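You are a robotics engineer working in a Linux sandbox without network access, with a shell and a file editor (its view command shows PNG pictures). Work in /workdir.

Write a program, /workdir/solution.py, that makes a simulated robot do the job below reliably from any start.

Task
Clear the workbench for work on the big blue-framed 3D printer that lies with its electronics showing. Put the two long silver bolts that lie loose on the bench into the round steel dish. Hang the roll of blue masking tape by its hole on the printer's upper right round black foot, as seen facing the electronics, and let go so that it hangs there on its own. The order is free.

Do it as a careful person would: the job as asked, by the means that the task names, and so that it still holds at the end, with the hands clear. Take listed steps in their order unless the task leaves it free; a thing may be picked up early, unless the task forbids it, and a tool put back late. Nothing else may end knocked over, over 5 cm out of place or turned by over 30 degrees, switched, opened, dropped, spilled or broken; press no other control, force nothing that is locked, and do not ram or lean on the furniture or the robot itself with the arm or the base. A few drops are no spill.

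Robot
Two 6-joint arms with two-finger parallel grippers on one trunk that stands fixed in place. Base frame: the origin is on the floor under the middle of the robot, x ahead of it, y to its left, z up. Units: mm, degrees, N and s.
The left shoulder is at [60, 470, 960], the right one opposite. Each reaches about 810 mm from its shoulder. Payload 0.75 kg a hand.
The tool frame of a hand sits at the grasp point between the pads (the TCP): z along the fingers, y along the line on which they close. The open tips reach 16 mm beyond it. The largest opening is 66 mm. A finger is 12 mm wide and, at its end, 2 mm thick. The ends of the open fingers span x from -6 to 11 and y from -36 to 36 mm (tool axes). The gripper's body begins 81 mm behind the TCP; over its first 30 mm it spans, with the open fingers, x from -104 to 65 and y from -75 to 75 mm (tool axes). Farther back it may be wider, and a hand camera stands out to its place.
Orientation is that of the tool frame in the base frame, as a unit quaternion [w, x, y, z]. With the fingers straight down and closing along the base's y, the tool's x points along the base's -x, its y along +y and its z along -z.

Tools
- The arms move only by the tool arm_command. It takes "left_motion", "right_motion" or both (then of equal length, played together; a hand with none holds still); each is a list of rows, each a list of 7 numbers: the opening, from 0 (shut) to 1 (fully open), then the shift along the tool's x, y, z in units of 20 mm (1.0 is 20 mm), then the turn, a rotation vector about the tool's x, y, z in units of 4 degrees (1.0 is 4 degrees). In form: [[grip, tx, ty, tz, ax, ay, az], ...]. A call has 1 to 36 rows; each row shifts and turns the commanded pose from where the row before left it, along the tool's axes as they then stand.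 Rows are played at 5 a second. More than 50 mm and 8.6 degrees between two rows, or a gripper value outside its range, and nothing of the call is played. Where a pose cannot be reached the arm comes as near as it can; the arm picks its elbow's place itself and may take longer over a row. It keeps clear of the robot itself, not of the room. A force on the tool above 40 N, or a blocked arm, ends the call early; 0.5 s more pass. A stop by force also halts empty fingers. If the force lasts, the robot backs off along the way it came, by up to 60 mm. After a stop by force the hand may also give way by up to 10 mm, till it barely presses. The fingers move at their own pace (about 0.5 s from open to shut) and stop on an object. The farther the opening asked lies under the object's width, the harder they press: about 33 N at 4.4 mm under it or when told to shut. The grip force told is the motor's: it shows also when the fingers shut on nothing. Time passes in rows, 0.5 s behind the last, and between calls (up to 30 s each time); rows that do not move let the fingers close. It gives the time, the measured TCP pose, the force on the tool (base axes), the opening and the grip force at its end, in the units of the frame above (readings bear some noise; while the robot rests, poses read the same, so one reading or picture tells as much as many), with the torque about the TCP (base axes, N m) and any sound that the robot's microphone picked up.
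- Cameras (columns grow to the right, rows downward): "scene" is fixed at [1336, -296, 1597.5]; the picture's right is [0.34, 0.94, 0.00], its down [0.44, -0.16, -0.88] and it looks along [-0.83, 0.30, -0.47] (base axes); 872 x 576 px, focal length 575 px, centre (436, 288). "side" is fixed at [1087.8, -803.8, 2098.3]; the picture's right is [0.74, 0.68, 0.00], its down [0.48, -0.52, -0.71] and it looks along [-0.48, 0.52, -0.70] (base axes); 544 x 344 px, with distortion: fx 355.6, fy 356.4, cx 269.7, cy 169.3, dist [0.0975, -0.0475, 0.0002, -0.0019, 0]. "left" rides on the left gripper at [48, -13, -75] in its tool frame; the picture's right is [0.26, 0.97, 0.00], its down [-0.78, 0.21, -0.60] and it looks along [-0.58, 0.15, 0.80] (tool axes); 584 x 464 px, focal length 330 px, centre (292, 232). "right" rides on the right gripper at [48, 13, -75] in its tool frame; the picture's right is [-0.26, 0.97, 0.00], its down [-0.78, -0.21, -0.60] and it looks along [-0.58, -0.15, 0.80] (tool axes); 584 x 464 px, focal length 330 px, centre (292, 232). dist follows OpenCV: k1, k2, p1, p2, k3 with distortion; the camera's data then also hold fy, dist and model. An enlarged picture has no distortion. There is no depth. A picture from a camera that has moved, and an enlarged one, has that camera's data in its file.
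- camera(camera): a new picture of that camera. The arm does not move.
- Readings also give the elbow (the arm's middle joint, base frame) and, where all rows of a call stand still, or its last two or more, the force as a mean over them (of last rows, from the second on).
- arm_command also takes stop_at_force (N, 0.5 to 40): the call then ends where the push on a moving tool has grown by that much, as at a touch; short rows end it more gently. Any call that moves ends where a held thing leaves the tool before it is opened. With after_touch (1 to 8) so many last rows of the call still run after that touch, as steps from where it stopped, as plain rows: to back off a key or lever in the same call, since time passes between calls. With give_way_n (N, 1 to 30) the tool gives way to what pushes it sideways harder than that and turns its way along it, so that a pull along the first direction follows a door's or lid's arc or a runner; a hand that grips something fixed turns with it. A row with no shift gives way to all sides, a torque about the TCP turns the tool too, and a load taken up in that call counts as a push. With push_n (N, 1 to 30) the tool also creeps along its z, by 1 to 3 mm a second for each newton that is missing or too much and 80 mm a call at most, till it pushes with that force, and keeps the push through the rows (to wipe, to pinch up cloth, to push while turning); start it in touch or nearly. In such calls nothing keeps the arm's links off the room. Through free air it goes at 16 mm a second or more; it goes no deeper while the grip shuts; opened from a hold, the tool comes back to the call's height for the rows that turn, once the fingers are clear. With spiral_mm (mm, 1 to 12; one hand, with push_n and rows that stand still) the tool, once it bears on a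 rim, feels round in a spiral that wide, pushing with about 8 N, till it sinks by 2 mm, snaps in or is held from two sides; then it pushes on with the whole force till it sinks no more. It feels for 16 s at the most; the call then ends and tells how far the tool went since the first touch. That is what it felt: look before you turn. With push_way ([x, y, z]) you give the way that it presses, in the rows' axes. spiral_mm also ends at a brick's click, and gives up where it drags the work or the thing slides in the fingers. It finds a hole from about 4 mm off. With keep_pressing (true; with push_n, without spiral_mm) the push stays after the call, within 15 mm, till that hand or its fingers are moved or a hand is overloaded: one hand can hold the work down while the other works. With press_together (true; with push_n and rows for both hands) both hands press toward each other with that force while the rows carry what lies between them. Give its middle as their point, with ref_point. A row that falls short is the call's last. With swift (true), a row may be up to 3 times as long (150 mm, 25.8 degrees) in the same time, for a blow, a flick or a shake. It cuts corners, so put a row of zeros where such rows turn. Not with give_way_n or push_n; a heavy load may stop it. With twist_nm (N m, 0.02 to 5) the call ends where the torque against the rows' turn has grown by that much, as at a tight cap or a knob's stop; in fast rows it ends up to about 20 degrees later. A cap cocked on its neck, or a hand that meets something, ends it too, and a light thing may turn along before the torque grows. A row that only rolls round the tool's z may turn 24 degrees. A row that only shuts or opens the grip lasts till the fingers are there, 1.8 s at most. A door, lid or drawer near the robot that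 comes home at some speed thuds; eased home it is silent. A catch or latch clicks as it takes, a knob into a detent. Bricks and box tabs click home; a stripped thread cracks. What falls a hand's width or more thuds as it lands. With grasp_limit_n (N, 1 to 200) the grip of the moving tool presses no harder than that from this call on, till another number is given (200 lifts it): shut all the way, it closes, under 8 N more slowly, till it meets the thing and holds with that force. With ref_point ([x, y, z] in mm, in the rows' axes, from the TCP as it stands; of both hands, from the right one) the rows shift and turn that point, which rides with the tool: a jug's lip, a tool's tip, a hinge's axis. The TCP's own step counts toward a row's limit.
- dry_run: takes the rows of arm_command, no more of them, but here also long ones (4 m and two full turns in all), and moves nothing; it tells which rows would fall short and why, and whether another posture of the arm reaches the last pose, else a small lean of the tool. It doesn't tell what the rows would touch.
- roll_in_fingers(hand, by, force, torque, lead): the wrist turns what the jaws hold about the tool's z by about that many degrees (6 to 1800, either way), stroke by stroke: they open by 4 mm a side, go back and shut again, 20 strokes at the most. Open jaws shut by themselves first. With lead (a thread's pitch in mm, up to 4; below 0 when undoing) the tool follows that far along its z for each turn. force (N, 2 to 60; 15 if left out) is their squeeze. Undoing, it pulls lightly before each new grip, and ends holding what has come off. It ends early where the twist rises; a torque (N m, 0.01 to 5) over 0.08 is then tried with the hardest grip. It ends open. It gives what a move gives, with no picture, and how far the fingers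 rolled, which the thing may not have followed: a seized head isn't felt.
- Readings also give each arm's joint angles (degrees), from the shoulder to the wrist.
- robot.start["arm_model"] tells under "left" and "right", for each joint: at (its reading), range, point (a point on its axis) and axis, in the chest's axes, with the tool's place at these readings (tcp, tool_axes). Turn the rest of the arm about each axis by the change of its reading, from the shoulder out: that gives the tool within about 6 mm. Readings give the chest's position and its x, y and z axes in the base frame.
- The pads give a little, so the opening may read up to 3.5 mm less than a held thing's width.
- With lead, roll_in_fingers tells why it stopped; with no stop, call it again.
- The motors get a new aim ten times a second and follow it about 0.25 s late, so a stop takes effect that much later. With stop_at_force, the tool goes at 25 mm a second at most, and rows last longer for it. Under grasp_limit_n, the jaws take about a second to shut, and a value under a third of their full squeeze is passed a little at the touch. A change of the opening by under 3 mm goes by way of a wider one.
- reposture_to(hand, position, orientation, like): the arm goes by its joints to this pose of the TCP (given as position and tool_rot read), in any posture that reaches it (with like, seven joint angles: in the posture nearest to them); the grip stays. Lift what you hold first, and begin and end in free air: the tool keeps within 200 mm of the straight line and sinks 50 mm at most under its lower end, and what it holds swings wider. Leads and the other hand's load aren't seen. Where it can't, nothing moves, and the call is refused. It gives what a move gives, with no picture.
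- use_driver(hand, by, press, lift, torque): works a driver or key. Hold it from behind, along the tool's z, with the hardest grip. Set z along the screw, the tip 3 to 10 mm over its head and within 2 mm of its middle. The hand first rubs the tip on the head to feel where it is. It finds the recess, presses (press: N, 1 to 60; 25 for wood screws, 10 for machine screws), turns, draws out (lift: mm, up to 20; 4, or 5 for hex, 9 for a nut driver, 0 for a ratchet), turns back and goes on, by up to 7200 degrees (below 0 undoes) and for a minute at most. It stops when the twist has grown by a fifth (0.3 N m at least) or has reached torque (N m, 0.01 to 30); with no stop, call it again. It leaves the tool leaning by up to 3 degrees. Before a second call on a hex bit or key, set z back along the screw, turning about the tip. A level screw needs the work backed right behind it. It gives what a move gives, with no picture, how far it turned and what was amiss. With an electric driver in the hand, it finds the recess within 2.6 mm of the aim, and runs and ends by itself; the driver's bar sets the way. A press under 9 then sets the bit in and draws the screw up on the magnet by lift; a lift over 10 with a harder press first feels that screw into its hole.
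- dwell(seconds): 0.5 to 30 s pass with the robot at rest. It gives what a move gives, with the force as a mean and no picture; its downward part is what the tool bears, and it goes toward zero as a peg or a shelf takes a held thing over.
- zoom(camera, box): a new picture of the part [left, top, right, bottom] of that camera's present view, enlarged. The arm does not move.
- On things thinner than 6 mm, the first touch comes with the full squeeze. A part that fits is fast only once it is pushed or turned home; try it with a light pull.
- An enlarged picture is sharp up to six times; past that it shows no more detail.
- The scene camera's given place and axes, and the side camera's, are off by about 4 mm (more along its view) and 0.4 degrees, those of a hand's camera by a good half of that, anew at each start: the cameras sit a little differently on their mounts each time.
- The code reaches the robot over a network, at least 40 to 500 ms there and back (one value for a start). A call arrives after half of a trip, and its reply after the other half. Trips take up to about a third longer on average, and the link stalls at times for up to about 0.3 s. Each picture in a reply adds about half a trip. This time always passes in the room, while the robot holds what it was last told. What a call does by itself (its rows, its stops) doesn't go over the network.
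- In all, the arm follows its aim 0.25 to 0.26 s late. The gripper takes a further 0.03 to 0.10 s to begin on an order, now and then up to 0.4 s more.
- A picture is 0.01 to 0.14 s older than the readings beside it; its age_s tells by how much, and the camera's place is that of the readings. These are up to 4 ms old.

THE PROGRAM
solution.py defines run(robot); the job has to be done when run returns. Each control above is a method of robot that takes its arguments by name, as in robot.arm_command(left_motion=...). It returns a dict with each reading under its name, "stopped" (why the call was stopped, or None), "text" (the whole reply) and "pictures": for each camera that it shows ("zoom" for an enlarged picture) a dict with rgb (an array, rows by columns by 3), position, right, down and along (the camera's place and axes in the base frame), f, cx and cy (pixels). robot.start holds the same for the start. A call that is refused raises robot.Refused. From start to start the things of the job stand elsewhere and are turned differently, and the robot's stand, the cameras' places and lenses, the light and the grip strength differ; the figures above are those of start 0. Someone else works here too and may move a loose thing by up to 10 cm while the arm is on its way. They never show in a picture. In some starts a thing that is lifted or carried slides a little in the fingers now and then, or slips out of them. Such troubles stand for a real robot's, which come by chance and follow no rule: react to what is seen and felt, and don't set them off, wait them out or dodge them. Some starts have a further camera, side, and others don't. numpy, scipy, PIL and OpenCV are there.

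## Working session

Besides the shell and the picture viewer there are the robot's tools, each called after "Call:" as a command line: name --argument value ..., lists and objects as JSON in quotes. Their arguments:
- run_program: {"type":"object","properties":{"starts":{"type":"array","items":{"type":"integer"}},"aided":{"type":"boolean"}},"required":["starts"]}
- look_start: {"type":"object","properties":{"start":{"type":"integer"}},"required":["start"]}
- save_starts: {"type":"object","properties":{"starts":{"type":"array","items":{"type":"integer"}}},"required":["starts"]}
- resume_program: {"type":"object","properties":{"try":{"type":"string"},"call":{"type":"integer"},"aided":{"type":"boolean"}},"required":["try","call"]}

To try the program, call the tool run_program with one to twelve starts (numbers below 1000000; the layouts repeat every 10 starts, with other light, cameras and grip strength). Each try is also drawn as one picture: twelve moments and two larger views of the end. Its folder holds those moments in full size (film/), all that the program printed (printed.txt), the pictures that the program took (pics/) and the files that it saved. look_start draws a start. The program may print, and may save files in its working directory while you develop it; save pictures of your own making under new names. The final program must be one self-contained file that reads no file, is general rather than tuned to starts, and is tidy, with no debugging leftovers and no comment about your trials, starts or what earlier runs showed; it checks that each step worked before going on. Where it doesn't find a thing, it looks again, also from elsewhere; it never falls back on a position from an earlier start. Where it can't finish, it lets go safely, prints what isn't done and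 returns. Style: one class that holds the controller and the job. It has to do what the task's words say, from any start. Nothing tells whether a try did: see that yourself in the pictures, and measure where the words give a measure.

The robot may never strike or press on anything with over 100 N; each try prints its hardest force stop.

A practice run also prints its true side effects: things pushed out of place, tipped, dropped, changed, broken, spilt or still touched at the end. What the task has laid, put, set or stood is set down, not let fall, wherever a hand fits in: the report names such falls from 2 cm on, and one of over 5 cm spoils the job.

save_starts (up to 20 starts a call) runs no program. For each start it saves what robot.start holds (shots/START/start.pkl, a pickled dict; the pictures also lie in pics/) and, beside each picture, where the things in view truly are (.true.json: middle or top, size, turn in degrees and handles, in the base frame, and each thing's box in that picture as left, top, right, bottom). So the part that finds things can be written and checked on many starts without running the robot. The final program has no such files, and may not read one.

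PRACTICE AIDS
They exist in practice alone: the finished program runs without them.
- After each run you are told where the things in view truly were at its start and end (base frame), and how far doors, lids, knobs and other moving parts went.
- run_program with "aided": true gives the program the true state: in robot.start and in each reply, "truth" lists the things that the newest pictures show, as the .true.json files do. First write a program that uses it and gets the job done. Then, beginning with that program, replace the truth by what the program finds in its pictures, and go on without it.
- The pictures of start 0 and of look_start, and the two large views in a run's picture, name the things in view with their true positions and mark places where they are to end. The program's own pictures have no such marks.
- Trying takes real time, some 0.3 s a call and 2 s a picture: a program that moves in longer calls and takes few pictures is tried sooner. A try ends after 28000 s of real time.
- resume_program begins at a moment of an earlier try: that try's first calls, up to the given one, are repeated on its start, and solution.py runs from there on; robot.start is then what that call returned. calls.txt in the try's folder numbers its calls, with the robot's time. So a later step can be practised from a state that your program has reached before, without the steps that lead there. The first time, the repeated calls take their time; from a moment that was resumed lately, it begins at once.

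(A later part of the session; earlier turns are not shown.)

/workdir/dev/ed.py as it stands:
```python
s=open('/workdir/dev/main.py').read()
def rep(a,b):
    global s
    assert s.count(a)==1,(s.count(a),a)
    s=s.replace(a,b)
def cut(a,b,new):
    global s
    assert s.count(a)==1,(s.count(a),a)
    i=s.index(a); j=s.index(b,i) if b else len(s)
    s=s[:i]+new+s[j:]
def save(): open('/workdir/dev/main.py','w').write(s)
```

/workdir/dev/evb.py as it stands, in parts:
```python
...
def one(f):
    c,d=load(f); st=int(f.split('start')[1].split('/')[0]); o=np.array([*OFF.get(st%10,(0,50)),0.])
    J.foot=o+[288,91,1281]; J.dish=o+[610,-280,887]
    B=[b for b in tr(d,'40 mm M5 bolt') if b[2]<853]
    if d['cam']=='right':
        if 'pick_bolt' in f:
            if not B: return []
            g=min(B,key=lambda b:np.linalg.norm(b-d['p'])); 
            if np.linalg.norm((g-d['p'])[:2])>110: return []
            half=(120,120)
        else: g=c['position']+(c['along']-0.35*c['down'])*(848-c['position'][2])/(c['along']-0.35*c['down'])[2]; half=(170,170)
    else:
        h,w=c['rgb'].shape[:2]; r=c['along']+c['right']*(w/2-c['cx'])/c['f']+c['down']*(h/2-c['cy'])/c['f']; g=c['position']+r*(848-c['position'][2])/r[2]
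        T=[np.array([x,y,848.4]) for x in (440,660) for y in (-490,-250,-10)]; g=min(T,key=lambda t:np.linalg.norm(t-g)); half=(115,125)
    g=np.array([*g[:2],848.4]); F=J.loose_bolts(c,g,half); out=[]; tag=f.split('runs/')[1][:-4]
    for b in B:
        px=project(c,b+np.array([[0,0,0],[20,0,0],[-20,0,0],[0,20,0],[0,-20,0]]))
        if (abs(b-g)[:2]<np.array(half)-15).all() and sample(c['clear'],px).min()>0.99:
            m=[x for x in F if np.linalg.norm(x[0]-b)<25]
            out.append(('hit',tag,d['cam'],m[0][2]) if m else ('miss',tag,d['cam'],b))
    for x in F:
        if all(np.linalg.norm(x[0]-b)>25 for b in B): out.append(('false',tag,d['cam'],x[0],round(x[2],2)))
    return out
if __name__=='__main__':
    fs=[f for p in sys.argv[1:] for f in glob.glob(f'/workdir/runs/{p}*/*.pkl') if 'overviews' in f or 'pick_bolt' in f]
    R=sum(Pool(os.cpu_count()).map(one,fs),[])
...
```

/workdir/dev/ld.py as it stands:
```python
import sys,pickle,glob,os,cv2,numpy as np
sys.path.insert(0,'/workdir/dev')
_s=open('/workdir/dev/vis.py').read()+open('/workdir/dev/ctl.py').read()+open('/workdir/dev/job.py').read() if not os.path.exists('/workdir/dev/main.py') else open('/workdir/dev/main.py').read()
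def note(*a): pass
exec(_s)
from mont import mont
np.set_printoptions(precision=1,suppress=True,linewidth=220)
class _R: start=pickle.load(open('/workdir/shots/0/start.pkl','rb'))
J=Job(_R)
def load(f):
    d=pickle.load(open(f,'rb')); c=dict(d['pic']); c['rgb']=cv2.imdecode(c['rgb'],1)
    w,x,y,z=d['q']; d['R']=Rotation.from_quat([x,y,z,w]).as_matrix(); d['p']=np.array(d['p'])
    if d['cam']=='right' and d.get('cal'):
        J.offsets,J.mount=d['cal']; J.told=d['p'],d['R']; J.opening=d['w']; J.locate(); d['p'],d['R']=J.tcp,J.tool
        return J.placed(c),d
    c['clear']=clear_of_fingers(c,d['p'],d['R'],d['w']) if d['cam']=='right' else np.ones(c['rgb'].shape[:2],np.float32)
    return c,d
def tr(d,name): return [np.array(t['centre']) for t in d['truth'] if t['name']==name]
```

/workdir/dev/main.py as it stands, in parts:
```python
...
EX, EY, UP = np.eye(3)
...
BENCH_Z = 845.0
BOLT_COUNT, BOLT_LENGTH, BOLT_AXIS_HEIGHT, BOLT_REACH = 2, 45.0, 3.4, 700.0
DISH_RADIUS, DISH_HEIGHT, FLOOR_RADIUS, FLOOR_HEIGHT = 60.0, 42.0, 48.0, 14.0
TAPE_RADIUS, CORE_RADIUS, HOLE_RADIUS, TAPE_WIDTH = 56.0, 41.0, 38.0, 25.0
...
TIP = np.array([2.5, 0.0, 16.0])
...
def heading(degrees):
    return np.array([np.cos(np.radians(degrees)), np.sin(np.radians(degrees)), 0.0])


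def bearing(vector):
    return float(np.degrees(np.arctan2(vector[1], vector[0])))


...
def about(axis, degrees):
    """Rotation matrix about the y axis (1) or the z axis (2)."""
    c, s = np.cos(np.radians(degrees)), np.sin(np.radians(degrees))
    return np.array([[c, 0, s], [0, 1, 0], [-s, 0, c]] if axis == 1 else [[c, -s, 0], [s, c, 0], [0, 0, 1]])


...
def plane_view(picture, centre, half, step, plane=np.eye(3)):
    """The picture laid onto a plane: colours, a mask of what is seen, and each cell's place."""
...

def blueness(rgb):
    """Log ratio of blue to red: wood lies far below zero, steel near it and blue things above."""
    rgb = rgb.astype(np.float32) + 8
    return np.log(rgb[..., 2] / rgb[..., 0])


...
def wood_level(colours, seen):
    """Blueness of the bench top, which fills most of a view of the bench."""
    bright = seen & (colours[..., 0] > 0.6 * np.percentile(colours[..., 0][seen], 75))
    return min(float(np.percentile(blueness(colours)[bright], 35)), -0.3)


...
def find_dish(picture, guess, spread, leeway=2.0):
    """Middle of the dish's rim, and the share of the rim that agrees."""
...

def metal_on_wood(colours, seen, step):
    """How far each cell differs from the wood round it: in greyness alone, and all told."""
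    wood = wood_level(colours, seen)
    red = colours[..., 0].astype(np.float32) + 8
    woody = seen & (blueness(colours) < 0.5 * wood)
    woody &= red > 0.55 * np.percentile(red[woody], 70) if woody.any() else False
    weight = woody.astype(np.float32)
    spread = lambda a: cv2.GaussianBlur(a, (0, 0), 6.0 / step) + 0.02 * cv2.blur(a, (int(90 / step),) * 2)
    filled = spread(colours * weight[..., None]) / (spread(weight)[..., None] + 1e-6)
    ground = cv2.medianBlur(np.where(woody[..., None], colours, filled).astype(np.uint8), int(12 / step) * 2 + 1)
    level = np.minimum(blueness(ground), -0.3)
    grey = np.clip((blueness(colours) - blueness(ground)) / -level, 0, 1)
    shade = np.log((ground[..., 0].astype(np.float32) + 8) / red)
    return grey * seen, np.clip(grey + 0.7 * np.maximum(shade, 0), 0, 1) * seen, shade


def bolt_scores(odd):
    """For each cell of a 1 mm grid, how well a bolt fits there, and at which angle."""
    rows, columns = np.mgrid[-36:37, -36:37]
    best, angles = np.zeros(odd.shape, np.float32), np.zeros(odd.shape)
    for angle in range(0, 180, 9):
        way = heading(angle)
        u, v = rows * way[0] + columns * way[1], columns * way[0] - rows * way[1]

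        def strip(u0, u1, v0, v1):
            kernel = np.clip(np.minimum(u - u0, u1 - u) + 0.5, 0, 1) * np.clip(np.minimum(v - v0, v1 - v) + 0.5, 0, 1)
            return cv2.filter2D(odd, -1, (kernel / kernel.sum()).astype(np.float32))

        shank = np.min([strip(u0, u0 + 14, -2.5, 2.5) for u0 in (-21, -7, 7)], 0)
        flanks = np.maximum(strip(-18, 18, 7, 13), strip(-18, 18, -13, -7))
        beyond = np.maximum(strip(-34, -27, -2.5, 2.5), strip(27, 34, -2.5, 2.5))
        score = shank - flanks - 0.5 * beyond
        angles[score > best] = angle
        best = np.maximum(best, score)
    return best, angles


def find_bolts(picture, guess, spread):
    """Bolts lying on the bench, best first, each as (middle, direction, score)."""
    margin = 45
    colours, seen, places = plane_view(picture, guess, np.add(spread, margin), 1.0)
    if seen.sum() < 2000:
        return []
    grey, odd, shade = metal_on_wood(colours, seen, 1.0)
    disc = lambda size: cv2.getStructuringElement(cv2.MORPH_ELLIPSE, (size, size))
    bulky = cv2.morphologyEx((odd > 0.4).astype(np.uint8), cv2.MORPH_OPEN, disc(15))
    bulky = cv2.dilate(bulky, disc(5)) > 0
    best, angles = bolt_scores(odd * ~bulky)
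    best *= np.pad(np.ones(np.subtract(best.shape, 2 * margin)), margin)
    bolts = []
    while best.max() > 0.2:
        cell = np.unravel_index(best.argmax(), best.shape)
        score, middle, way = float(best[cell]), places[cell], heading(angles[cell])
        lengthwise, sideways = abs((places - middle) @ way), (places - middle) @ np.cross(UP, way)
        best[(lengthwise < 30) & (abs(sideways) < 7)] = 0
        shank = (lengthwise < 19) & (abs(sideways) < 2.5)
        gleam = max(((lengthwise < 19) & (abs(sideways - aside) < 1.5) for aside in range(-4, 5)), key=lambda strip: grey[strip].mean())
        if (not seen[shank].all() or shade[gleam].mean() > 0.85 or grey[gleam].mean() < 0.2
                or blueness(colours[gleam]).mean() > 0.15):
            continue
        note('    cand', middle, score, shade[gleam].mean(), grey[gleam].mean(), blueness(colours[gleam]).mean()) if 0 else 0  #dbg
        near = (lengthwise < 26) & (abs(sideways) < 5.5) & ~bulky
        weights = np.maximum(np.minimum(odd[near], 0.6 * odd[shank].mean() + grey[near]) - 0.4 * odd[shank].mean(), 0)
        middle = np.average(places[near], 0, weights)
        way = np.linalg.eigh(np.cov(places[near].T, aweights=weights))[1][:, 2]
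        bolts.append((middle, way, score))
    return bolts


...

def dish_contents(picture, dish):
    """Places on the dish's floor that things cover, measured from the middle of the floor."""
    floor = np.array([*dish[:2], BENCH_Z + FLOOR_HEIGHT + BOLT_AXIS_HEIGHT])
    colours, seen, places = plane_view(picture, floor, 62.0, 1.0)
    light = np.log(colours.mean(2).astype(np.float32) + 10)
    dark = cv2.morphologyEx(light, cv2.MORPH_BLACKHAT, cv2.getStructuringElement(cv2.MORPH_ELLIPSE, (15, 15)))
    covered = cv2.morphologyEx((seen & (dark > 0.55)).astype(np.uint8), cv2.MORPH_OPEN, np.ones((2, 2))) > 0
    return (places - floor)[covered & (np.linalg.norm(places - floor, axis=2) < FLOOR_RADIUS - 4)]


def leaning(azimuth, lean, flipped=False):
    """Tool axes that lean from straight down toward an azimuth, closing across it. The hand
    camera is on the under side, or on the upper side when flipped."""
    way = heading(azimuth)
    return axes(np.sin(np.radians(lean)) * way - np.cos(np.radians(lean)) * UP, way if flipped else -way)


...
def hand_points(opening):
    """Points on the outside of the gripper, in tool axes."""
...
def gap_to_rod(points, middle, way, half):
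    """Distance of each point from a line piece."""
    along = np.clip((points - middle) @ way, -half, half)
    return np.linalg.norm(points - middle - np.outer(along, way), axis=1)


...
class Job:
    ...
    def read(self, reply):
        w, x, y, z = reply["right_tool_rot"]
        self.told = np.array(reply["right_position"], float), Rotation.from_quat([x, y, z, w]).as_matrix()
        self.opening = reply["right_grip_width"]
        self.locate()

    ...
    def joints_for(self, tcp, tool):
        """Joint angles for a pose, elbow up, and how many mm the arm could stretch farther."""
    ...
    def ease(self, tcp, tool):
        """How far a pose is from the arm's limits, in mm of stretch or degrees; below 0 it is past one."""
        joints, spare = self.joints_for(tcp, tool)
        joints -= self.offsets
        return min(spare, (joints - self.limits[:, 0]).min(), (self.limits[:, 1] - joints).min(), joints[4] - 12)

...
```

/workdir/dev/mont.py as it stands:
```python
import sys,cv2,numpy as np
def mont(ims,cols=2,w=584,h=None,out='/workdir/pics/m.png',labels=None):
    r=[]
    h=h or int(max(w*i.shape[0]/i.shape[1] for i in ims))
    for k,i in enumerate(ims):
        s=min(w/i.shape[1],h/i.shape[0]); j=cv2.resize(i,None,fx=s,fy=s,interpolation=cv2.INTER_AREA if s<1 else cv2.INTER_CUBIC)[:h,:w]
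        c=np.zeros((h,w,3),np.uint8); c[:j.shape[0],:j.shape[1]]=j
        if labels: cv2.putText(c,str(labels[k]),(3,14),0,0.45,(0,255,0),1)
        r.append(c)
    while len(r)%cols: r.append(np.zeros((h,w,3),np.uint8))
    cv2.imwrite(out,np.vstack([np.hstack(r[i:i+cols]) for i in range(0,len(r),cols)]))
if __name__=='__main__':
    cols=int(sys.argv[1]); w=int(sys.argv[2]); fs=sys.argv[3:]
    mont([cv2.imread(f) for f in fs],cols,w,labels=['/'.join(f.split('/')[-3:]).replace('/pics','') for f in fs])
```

View /workdir/pics/m.png

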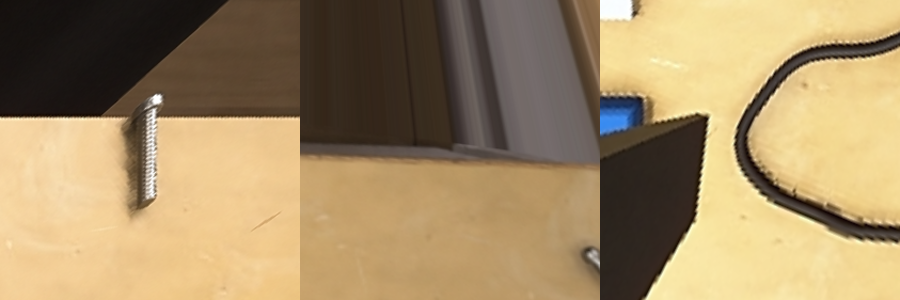

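```bash
cd /workdir/dev; cat > evc.py <<'E'
from evb import *
import evb
def cands(picture,guess,spread):
    margin=45
    colours,seen,places=plane_view(picture,guess,np.add(spread,margin),1.0)
    if seen.sum()<2000: return []
    grey,odd,shade=metal_on_wood(colours,seen,1.0)
    wood=wood_level(colours,seen); red=colours[...,0].astype(np.float32)+8; woody=seen&(blueness(colours)<0.5*wood); woody&=red>0.55*np.percentile(red[woody],70) if woody.any() else False
    disc=lambda size: cv2.getStructuringElement(cv2.MORPH_ELLIPSE,(size,size))
    bulky=cv2.dilate(cv2.morphologyEx((odd>0.4).astype(np.uint8),cv2.MORPH_OPEN,disc(15)),disc(5))>0
    best,angles=bolt_scores(odd*~bulky); best*=np.pad(np.ones(np.subtract(best.shape,2*margin)),margin); out=[]
    while best.max()>0.15:
        cell=np.unravel_index(best.argmax(),best.shape); score,middle,way=float(best[cell]),places[cell],heading(angles[cell])
        L,S=abs((places-middle)@way),(places-middle)@np.cross(UP,way); best[(L<30)&(abs(S)<7)]=0
        shank=(L<19)&(abs(S)<2.5)
        if not seen[shank].all(): continue
        gleam=max(((L<19)&(abs(S-a)<1.5) for a in range(-4,5)),key=lambda s:grey[s].mean())
        fl=min(woody[(L<22)&(abs(S-a)<6)].mean() for a in (-14,14))
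        out.append((middle,way,score,shade[shank].mean(),shade[gleam].mean(),grey[gleam].mean(),blueness(colours[gleam]).mean(),fl,np.percentile(shade[(L<19)&(abs(S)<4)],10),np.percentile(shade[shank],30)))
    return out
def one2(f):
    C=[]
    def lb(c,g,half):
        C.extend(x for x in cands(c,g,half) if np.linalg.norm((x[0]-J.shoulder)[:2])<700 and np.linalg.norm((x[0]-J.dish)[:2])>48 and x[0][1]<J.foot[1]-40); return []
    J.loose_bolts=lb; one(f); d=pickle.load(open(f,'rb')); B=[b for b in tr(d,'40 mm M5 bolt') if b[2]<853]
    return [(f,d['cam'],min([np.linalg.norm(x[0]-b) for b in B],default=99),*x) for x in C]
if __name__=='__main__':
    fs=[f for p in sys.argv[1:] for f in glob.glob(f'/workdir/runs/{p}*/*.pkl') if 'overviews' in f or 'pick_bolt' in f]
    fs=[f for f in fs if 'start27' not in f or int(os.path.basename(f)[:3])<120 or int(os.path.basename(f)[:3])>200]
    pickle.dump(sum(Pool(2).map(one2,fs),[]),open('cands.pkl','wb'))
E
export OMP_NUM_THREADS=1 OPENBLAS_NUM_THREADS=1; time python3 evc.py 010 011 012; cat > evd.py <<'E'
import pickle,numpy as np
np.set_printoptions(precision=2,suppress=True,linewidth=200)
R=pickle.load(open('cands.pkl','rb'))
T=[r for r in R if r[2]<20]; best={}
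for r in T:
    k=(r[0],*np.round(r[3][:2]/60))
    if k not in best or best[k][5]<r[5]: best[k]=r
T=np.array([r[5:] for r in best.values() if r[5]>0.24]); print(len(T)); print('score shank gleamshade grey blue flank p10 p30'); print(np.percentile(T,[0,2,10,50,90,98,100],axis=0))
seen=set()
for r in R:
    if r[2]>35 and r[5]>0.2 and r[8]>0.15 and r[7]<1.0:
        k=(r[0].split('/')[3],r[1],*np.round(r[3][:2]/30))
        if k not in seen: print(r[0][14:34],r[1],r[3][:2].round(),np.array(r[5:]))
        seen.add(k)
E
python3 evd.py
```

```text
204
score shank gleamshade grey blue flank p10 p30
[[ 0.26  0.12 -0.11  0.43 -0.38  0.51 -0.23 -0.12]
 [ 0.37  0.12 -0.09  0.5  -0.34  0.72 -0.16 -0.11]
 [ 0.52  0.19  0.02  0.57 -0.24  0.87 -0.14 -0.05]
 [ 0.67  0.33  0.15  0.71 -0.16  1.   -0.02  0.12]
 [ 0.77  0.57  0.33  0.83 -0.09  1.    0.09  0.41]
 [ 0.81  0.85  0.37  0.96 -0.01  1.    0.17  0.87]
 [ 0.84  0.87  0.37  0.97 -0.01  1.    0.2   0.89]]
011_start7/017_right right [ 400. -283.] [ 0.52  0.78  0.6   0.62 -0.22  0.    0.43  0.61]
012_start10/014_scen scene [ 724. -344.] [ 0.21  0.25  0.24  0.18 -0.82  0.85  0.12  0.23]
012_start27/213_righ right [ 744. -604.] [ 0.35  0.89  0.81  0.22 -0.39  0.28  0.02  0.29]
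012_start27/113_righ right [ 700. -399.] [ 0.52  1.04  0.99  0.49 -0.3   0.9   0.14  0.98]
012_start27/238_righ right [ 697. -439.] [ 0.54  1.05  1.    0.48 -0.31  0.99  0.21  0.83]
real	2m55.444s
user	5m43.455s
sys	0m1.419s
```

```bash
cd /workdir/dev; cat > t25.py <<'E'
from ld import *
ims=[];lab=[]
for r in sorted(glob.glob('/workdir/runs/01[12]*')):
    f=sorted(glob.glob(r+'/*rightZ_inspect_dish.pkl'))[-1]; c,d=load(f)
    n=int(os.path.basename(f)[:3]); c0,_=load(glob.glob(r+f'/{n-1:03d}*')[0]); D=find_dish(c0,tr(d,'bolt dish')[0]+[0,0,21],(30,30))[0]
    colours,seen,places=plane_view(c,np.array([*D[:2],862.4]),56,0.5); ims.append(colours[...,::-1]); lab.append(r[-7:])
mont(ims,5,260,labels=lab)
E
python3 t25.py
```

```text
(no output)
```

View /workdir/pics/m.png

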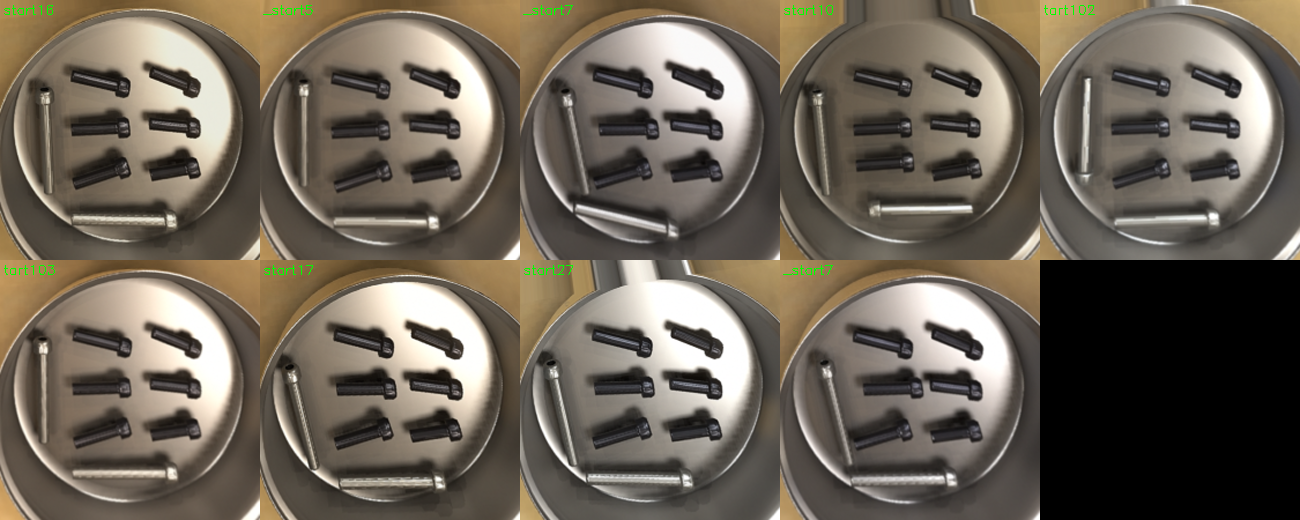

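```bash
cd /workdir/dev; python3 - <<'E'
exec(open('/workdir/dev/ed.py').read())
cut('def dish_contents(','def leaning(','''def dish_floor(dish):
    """Where the middle of a bolt is that lies on the middle of the dish's floor."""
    return np.array([*dish[:2], BENCH_Z + FLOOR_HEIGHT + BOLT_AXIS_HEIGHT])


def screws_in_dish(picture, dish):
    """Places that dark things cover in the dish, measured from the middle of its floor."""
    colours, seen, places = plane_view(picture, dish_floor(dish), 62.0, 1.0)
    light, places = np.log(colours.mean(2).astype(np.float32) + 10), places - dish_floor(dish)
    dark = cv2.morphologyEx(light, cv2.MORPH_BLACKHAT, disc(15))
    covered = cv2.morphologyEx((seen & (dark > 0.55)).astype(np.uint8), cv2.MORPH_OPEN, np.ones((3, 3))) > 0
    return places[covered & (np.linalg.norm(places, axis=2) < FLOOR_RADIUS - 4)]


def bolts_in_dish(picture, dish):
    """Long bright rods in the dish, each as its middle from the middle of the floor and its direction."""
    finds, bolts = [], []
    for angle in range(0, 180, 3):
        colours, seen, places = plane_view(picture, dish_floor(dish), 62.0, 0.5, about(2, angle))
        light, places = cv2.blur(np.log(colours.mean(2).astype(np.float32) + 10), (2, 23)), places - dish_floor(dish)
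        flank = cv2.erode(light, np.ones((1, 7)))
        ridge = seen * (light - np.maximum(np.roll(flank, 6, 1), np.roll(flank, -6, 1))) * (light > np.median(light) - 0.3)
        score = np.min([np.roll(ridge, rows, 0) for rows in range(-26, 27, 13)], 0) * (np.linalg.norm(places, axis=2) < FLOOR_RADIUS - 5)
        peaks = (score > 0.15) & (score == cv2.dilate(score, np.ones((15, 5))))
        finds += [(value, place, heading(angle)) for value, place in zip(score[peaks], places[peaks])]
    for value, middle, way in sorted(finds, key=lambda find: -find[0]):
        if all(gap_to_rod(middle[None], *bolt, BOLT_LENGTH / 2)[0] > 4.5 or abs(way @ bolt[1]) < 0.9 for bolt in bolts):
            bolts.append((middle, way))
            note('    rod', value, middle, bearing(way))  #dbg
    return bolts


''')
rep('''def blueness(rgb):''','''def disc(size):
    return cv2.getStructuringElement(cv2.MORPH_ELLIPSE, (size, size))


def blueness(rgb):''')
rep('''    disc = lambda size: cv2.getStructuringElement(cv2.MORPH_ELLIPSE, (size, size))
''','')
cut('def metal_on_wood','def bolt_scores','''def metal_on_wood(colours, seen):
    """For each cell of a 1 mm grid: whether it is bench top, and how much greyer and how much
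    darker it is than the bench top round it."""
    red = colours[..., 0].astype(np.float32) + 8
    woody = seen & (blueness(colours) < 0.5 * wood_level(colours, seen))
    woody &= red > 0.55 * np.percentile(red[woody], 70) if woody.any() else False
    weight = woody.astype(np.float32)
    spread = lambda image: cv2.GaussianBlur(image, (0, 0), 6.0) + 0.02 * cv2.blur(image, (90, 90))
    filled = spread(colours * weight[..., None]) / (spread(weight)[..., None] + 1e-6)
    ground = cv2.medianBlur(np.where(woody[..., None], colours, filled).astype(np.uint8), 25)
    grey = np.clip((blueness(colours) - blueness(ground)) / -np.minimum(blueness(ground), -0.3), 0, 1)
    return woody, grey * seen, np.log((ground[..., 0].astype(np.float32) + 8) / red)


''')
cut('    grey, odd, shade = metal_on_wood','    best, angles = bolt_scores(odd * ~bulky)','''    woody, grey, shade = metal_on_wood(colours, seen)
    odd = np.clip(grey + 0.7 * np.maximum(shade, 0), 0, 1) * seen
    bulky = cv2.dilate(cv2.morphologyEx((odd > 0.4).astype(np.uint8), cv2.MORPH_OPEN, disc(15)), disc(5)) > 0
''')
cut('''        shank = (lengthwise < 19) & (abs(sideways) < 2.5)''','''        near = (lengthwise''','''        strip = lambda aside, half: (lengthwise < 19) & (abs(sideways - aside) < half)
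        shank, gleam = strip(0, 2.5), max((strip(aside, 1.5) for aside in range(-4, 5)), key=lambda cells: grey[cells].mean())
        silver = shade[gleam].mean() < 0.7 and grey[gleam].mean() > 0.28 and blueness(colours[gleam]).mean() < 0.15
        if not (silver and seen[shank].all() and min(woody[strip(aside, 6)].mean() for aside in (-14, 14)) > 0.25):
            continue
''')
rep('while best.max() > 0.2:','while best.max() > 0.22:')
save()
E
cat > t26.py <<'E'
from ld import *
import ld,time
for r in sorted(sum([glob.glob(f'/workdir/runs/{p}*') for p in sys.argv[1:]],[])):
    last=None
    for f in sorted(glob.glob(r+'/*rightZ_inspect_dish.pkl')):
        c,d=load(f); Dt=tr(d,'bolt dish')[0]; B=[(b-Dt)[:2] for b in tr(d,'40 mm M5 bolt') if np.linalg.norm(b-Dt)<50]
        if last==len(B): continue
        last=len(B)
        n=int(os.path.basename(f)[:3]); c0,_=load(glob.glob(r+f'/{n-1:03d}*')[0]); D=find_dish(c0,Dt+[0,0,21],(30,30))[0]
        o=[]; ld.note=lambda *a:o.append(f'{a[1]:.2f}@{a[2][0]:.0f},{a[2][1]:.0f}/{a[3]:.0f}'); t=time.time(); bolts_in_dish(c,D); S=screws_in_dish(c,D)
        print(r[-11:],n,[b.astype(int).tolist() for b in B],*o,'|',len(S),S.min(0)[:2],S.max(0)[:2])
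E
python3 t26.py 011 012
```

```text
011_start16 63 [] 0.23@-3,16/87 0.18@-22,-13/78 | 1114 [-29. -25.] [28. 38.]
011_start16 98 [[38, -3]] 0.89@39,3/87 0.23@-2,16/87 0.20@-22,-13/78 0.15@-4,3/42 | 1225 [-28. -25.] [37. 39.]
011_start16 119 [[38, -3], [4, -37]] 0.88@39,3/87 0.60@8,-35/3 0.22@-22,-13/78 0.21@-2,15/90 0.15@-4,2/42 | 1423 [-28. -43.] [36. 39.]
/011_start5 63 [] 0.28@-21,-12/78 0.20@-2,16/90 | 799 [-28. -24.] [22. 31.]
/011_start5 89 [[38, -2]] 0.77@40,-1/87 0.28@-21,-11/78 0.20@-1,10/90 | 914 [-27. -24.] [43. 42.]
/011_start5 112 [[0, -37], [38, -2]] 0.75@39,-4/90 0.61@2,-36/0 0.26@-21,-11/78 0.20@-1,9/93 0.18@21,-12/108 0.15@29,-20/99 | 1162 [-28. -43.] [43. 42.]
/011_start7 45 [] 0.22@8,34/171 0.19@-21,-11/72 0.19@-2,16/78 0.17@-4,3/42 0.15@2,-4/108 | 960 [-30. -26.] [22. 41.]
/011_start7 81 [[38, -11]] 1.00@39,-8/75 0.19@11,34/168 0.18@-21,-11/72 0.16@-2,16/87 0.16@-4,3/42 | 1214 [-29. -26.] [43. 40.]
/011_start7 102 [[38, -11], [4, -32]] 0.98@39,-7/75 0.63@12,-30/12 0.20@10,34/168 0.20@-4,5/42 0.19@26,-23/84 0.18@-20,-10/72 0.17@-2,17/75 0.16@4,-6/108 | 1466 [-29. -41.] [43. 41.]
012_start10 68 [] 0.33@-22,-12/78 0.25@-2,10/90 | 698 [-28. -24.] [30. 42.]
012_start10 91 [[5, -38]] 0.75@3,-37/6 0.33@-22,-11/78 0.26@-3,16/90 | 755 [-28. -43.] [30. 42.]
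012_start10 172 [[5, -38], [34, 4]] 0.97@34,11/90 0.75@5,-38/6 0.34@-22,-11/78 0.29@6,-10/93 0.26@-2,10/90 0.25@23,21/96 0.18@7,-28/3 | 862 [-28. -43.] [43. 41.]
12_start102 103 [] 0.26@-22,-12/78 0.21@-2,10/90 | 705 [-27. -23.] [29. 38.]
12_start102 127 [[-1, -37]] 0.85@-3,-36/177 0.32@-22,-12/78 0.24@-2,15/87 | 882 [-28. -43.] [29. 40.]
12_start102 223 [[38, -1], [-1, -36]] 0.88@-2,-36/0 0.68@38,5/93 0.31@-22,-12/78 0.24@-2,8/90 0.20@26,26/144 | 967 [-28. -43.] [43. 40.]
12_start103 89 [] 0.22@-21,-11/75 0.16@-2,14/87 | 977 [-28. -24.] [31. 41.]
12_start103 126 [[35, -2]] 0.75@36,4/90 0.35@25,-5/96 0.23@-21,-11/75 0.22@25,26/141 0.16@-2,13/87 | 1220 [-28. -24.] [43. 40.]
12_start103 150 [[35, -2], [-1, -38]] 0.77@36,4/90 0.62@-3,-36/0 0.35@25,-5/99 0.24@-21,-11/75 0.20@25,26/141 | 1381 [-28. -43.] [43. 40.]
012_start17 67 [] 0.25@10,34/171 0.23@-2,16/78 0.20@-20,-11/72 0.20@-3,3/42 0.19@-12,5/177 | 1286 [-29. -27.] [30. 36.]
012_start17 90 [[38, 0]] 0.77@40,2/90 0.23@25,20/99 0.21@-2,10/90 0.20@-3,3/42 0.18@-12,5/177 0.17@11,34/168 0.15@-21,-10/72 | 1537 [-29. -27.] [38. 40.]
012_start17 113 [[38, 0], [11, -38]] 0.76@40,5/90 0.64@10,-38/15 0.24@25,20/99 0.23@-4,5/42 0.21@11,34/168 0.19@4,4/177 0.19@-2,17/75 0.19@-21,-12/72 0.17@15,2/27 | 1594 [-29. -43.] [37. 40.]
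012_start27 246 [] 0.25@8,34/171 0.20@-2,16/78 0.19@-4,3/42 0.18@-12,5/177 0.17@2,-5/108 0.16@-21,-12/72 | 1083 [-30. -26.] [27. 35.]
012_start27 269 [[37, -5]] 0.73@38,-14/90 0.20@-4,3/42 0.19@-2,15/87 0.15@27,-20/96 | 1340 [-29. -26.] [36. 38.]
012_start27 292 [[37, -5], [9, -38]] 0.75@8,-38/12 0.72@38,2/90 0.21@-4,4/42 0.20@-2,15/87 0.17@27,-21/96 0.16@-12,4/177 0.15@-22,-13/78 | 1486 [-29. -43.] [36. 39.]
/012_start7 66 [] 0.18@-2,15/87 0.17@-3,3/42 0.16@11,34/168 | 1146 [-28. -26.] [31. 41.]
/012_start7 89 [[37, -3]] 0.81@38,3/90 0.21@-20,-11/72 0.20@26,13/90 0.20@-2,16/78 0.18@9,34/168 0.17@28,-19/99 0.16@-3,3/42 | 1209 [-28. -25.] [36. 42.]
/012_start7 112 [[37, -3], [8, -32]] 0.82@38,4/90 0.66@15,-30/15 0.23@29,-18/102 0.20@-20,-11/72 0.19@26,13/90 0.18@11,34/168 0.17@-1,17/87 0.16@4,17/66 | 1460 [-29. -42.] [36. 42.]
```

```bash
cd /workdir/dev; cat > t27.py <<'E'
from ld import *
J.offsets=np.zeros(6); J.foot=np.array([338,191,1281.]); J.dish=np.array([660,-180,887.]); print(J.upper_arm,J.forearm,J.hand_length,J.limits)
for D in (730,750,770,790,810,830):
    J.tape=J.shoulder*[1,1,0]+D*heading(38)+870*UP; out=[]
    for flipped in (True,False):
        best=(-99,)
        for lean,side in product(range(40,65,4),range(-40,41,8)):
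            tool=leaning(38+side,lean,flipped)
            for sgn in (1,-1):
                tip=J.tape+sgn*46*tool[:,1]-11*UP+0.6*11*np.tan(np.radians(lean))*heading(38+side); tcp=tip-tool@TIP; pts=tcp+hand_points(42)@tool.T
                if pts[:,2].min()>848 and J.ease(tcp,tool)>best[0]: best=(round(J.ease(tcp,tool)),lean,side,round(J.joints_for(tcp,tool)[1]))
        out.append(best)
    best=(-99,)
    for lean in range(30,65,4):
        for flipped in (True,False):
            tool=leaning(38,lean,flipped); tip=J.tape-(HOLE_RADIUS-8-12*np.tan(np.radians(lean)))*heading(38)-12*UP; tcp=tip-tool@TIP; pts=tcp+hand_points(0)@tool.T
            if pts[:,2].min()>848 and J.ease(tcp,tool)>best[0]: best=(round(J.ease(tcp,tool)),lean,flipped,round(J.joints_for(tcp,tool)[1]))
    print(D,out,'hook',best)
E
python3 t27.py; grep -h 'pic' ../runs/005_start5/log.txt 2>/dev/null | head -3; ls ../runs/005_start5 | head -5
```

```text
305.894916597187 299.9424278090714 199.70370552395866 [[-175.  175.]
 [-104.   70.]
 [   2.  178.]
 [-175.  175.]
 [-105.  126.]
 [-175.  175.]]
730 [(15, 48, -16, 36), (15, 56, 24, 47)] hook (16, 42, False, 34)
750 [(8, 48, 16, 16), (11, 56, 16, 29)] hook (12, 50, False, 34)
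770 [(-5, 48, 16, -4), (5, 60, 16, 16)] hook (9, 54, False, 22)
790 [(-24, 48, -16, -24), (-8, 60, 24, -7)] hook (3, 62, False, 13)
810 [(-44, 48, -16, -44), (-24, 60, -16, -24)] hook (-8, 62, False, -7)
830 [(-64, 48, -16, -64), (-44, 60, -16, -44)] hook (-27, 62, False, -27)
00_zoomscenebolts.pkl
01_zoomscenedish.pkl
02_zoomscenefoot.pkl
03_survey.pkl
04_bolthigh.pkl
```

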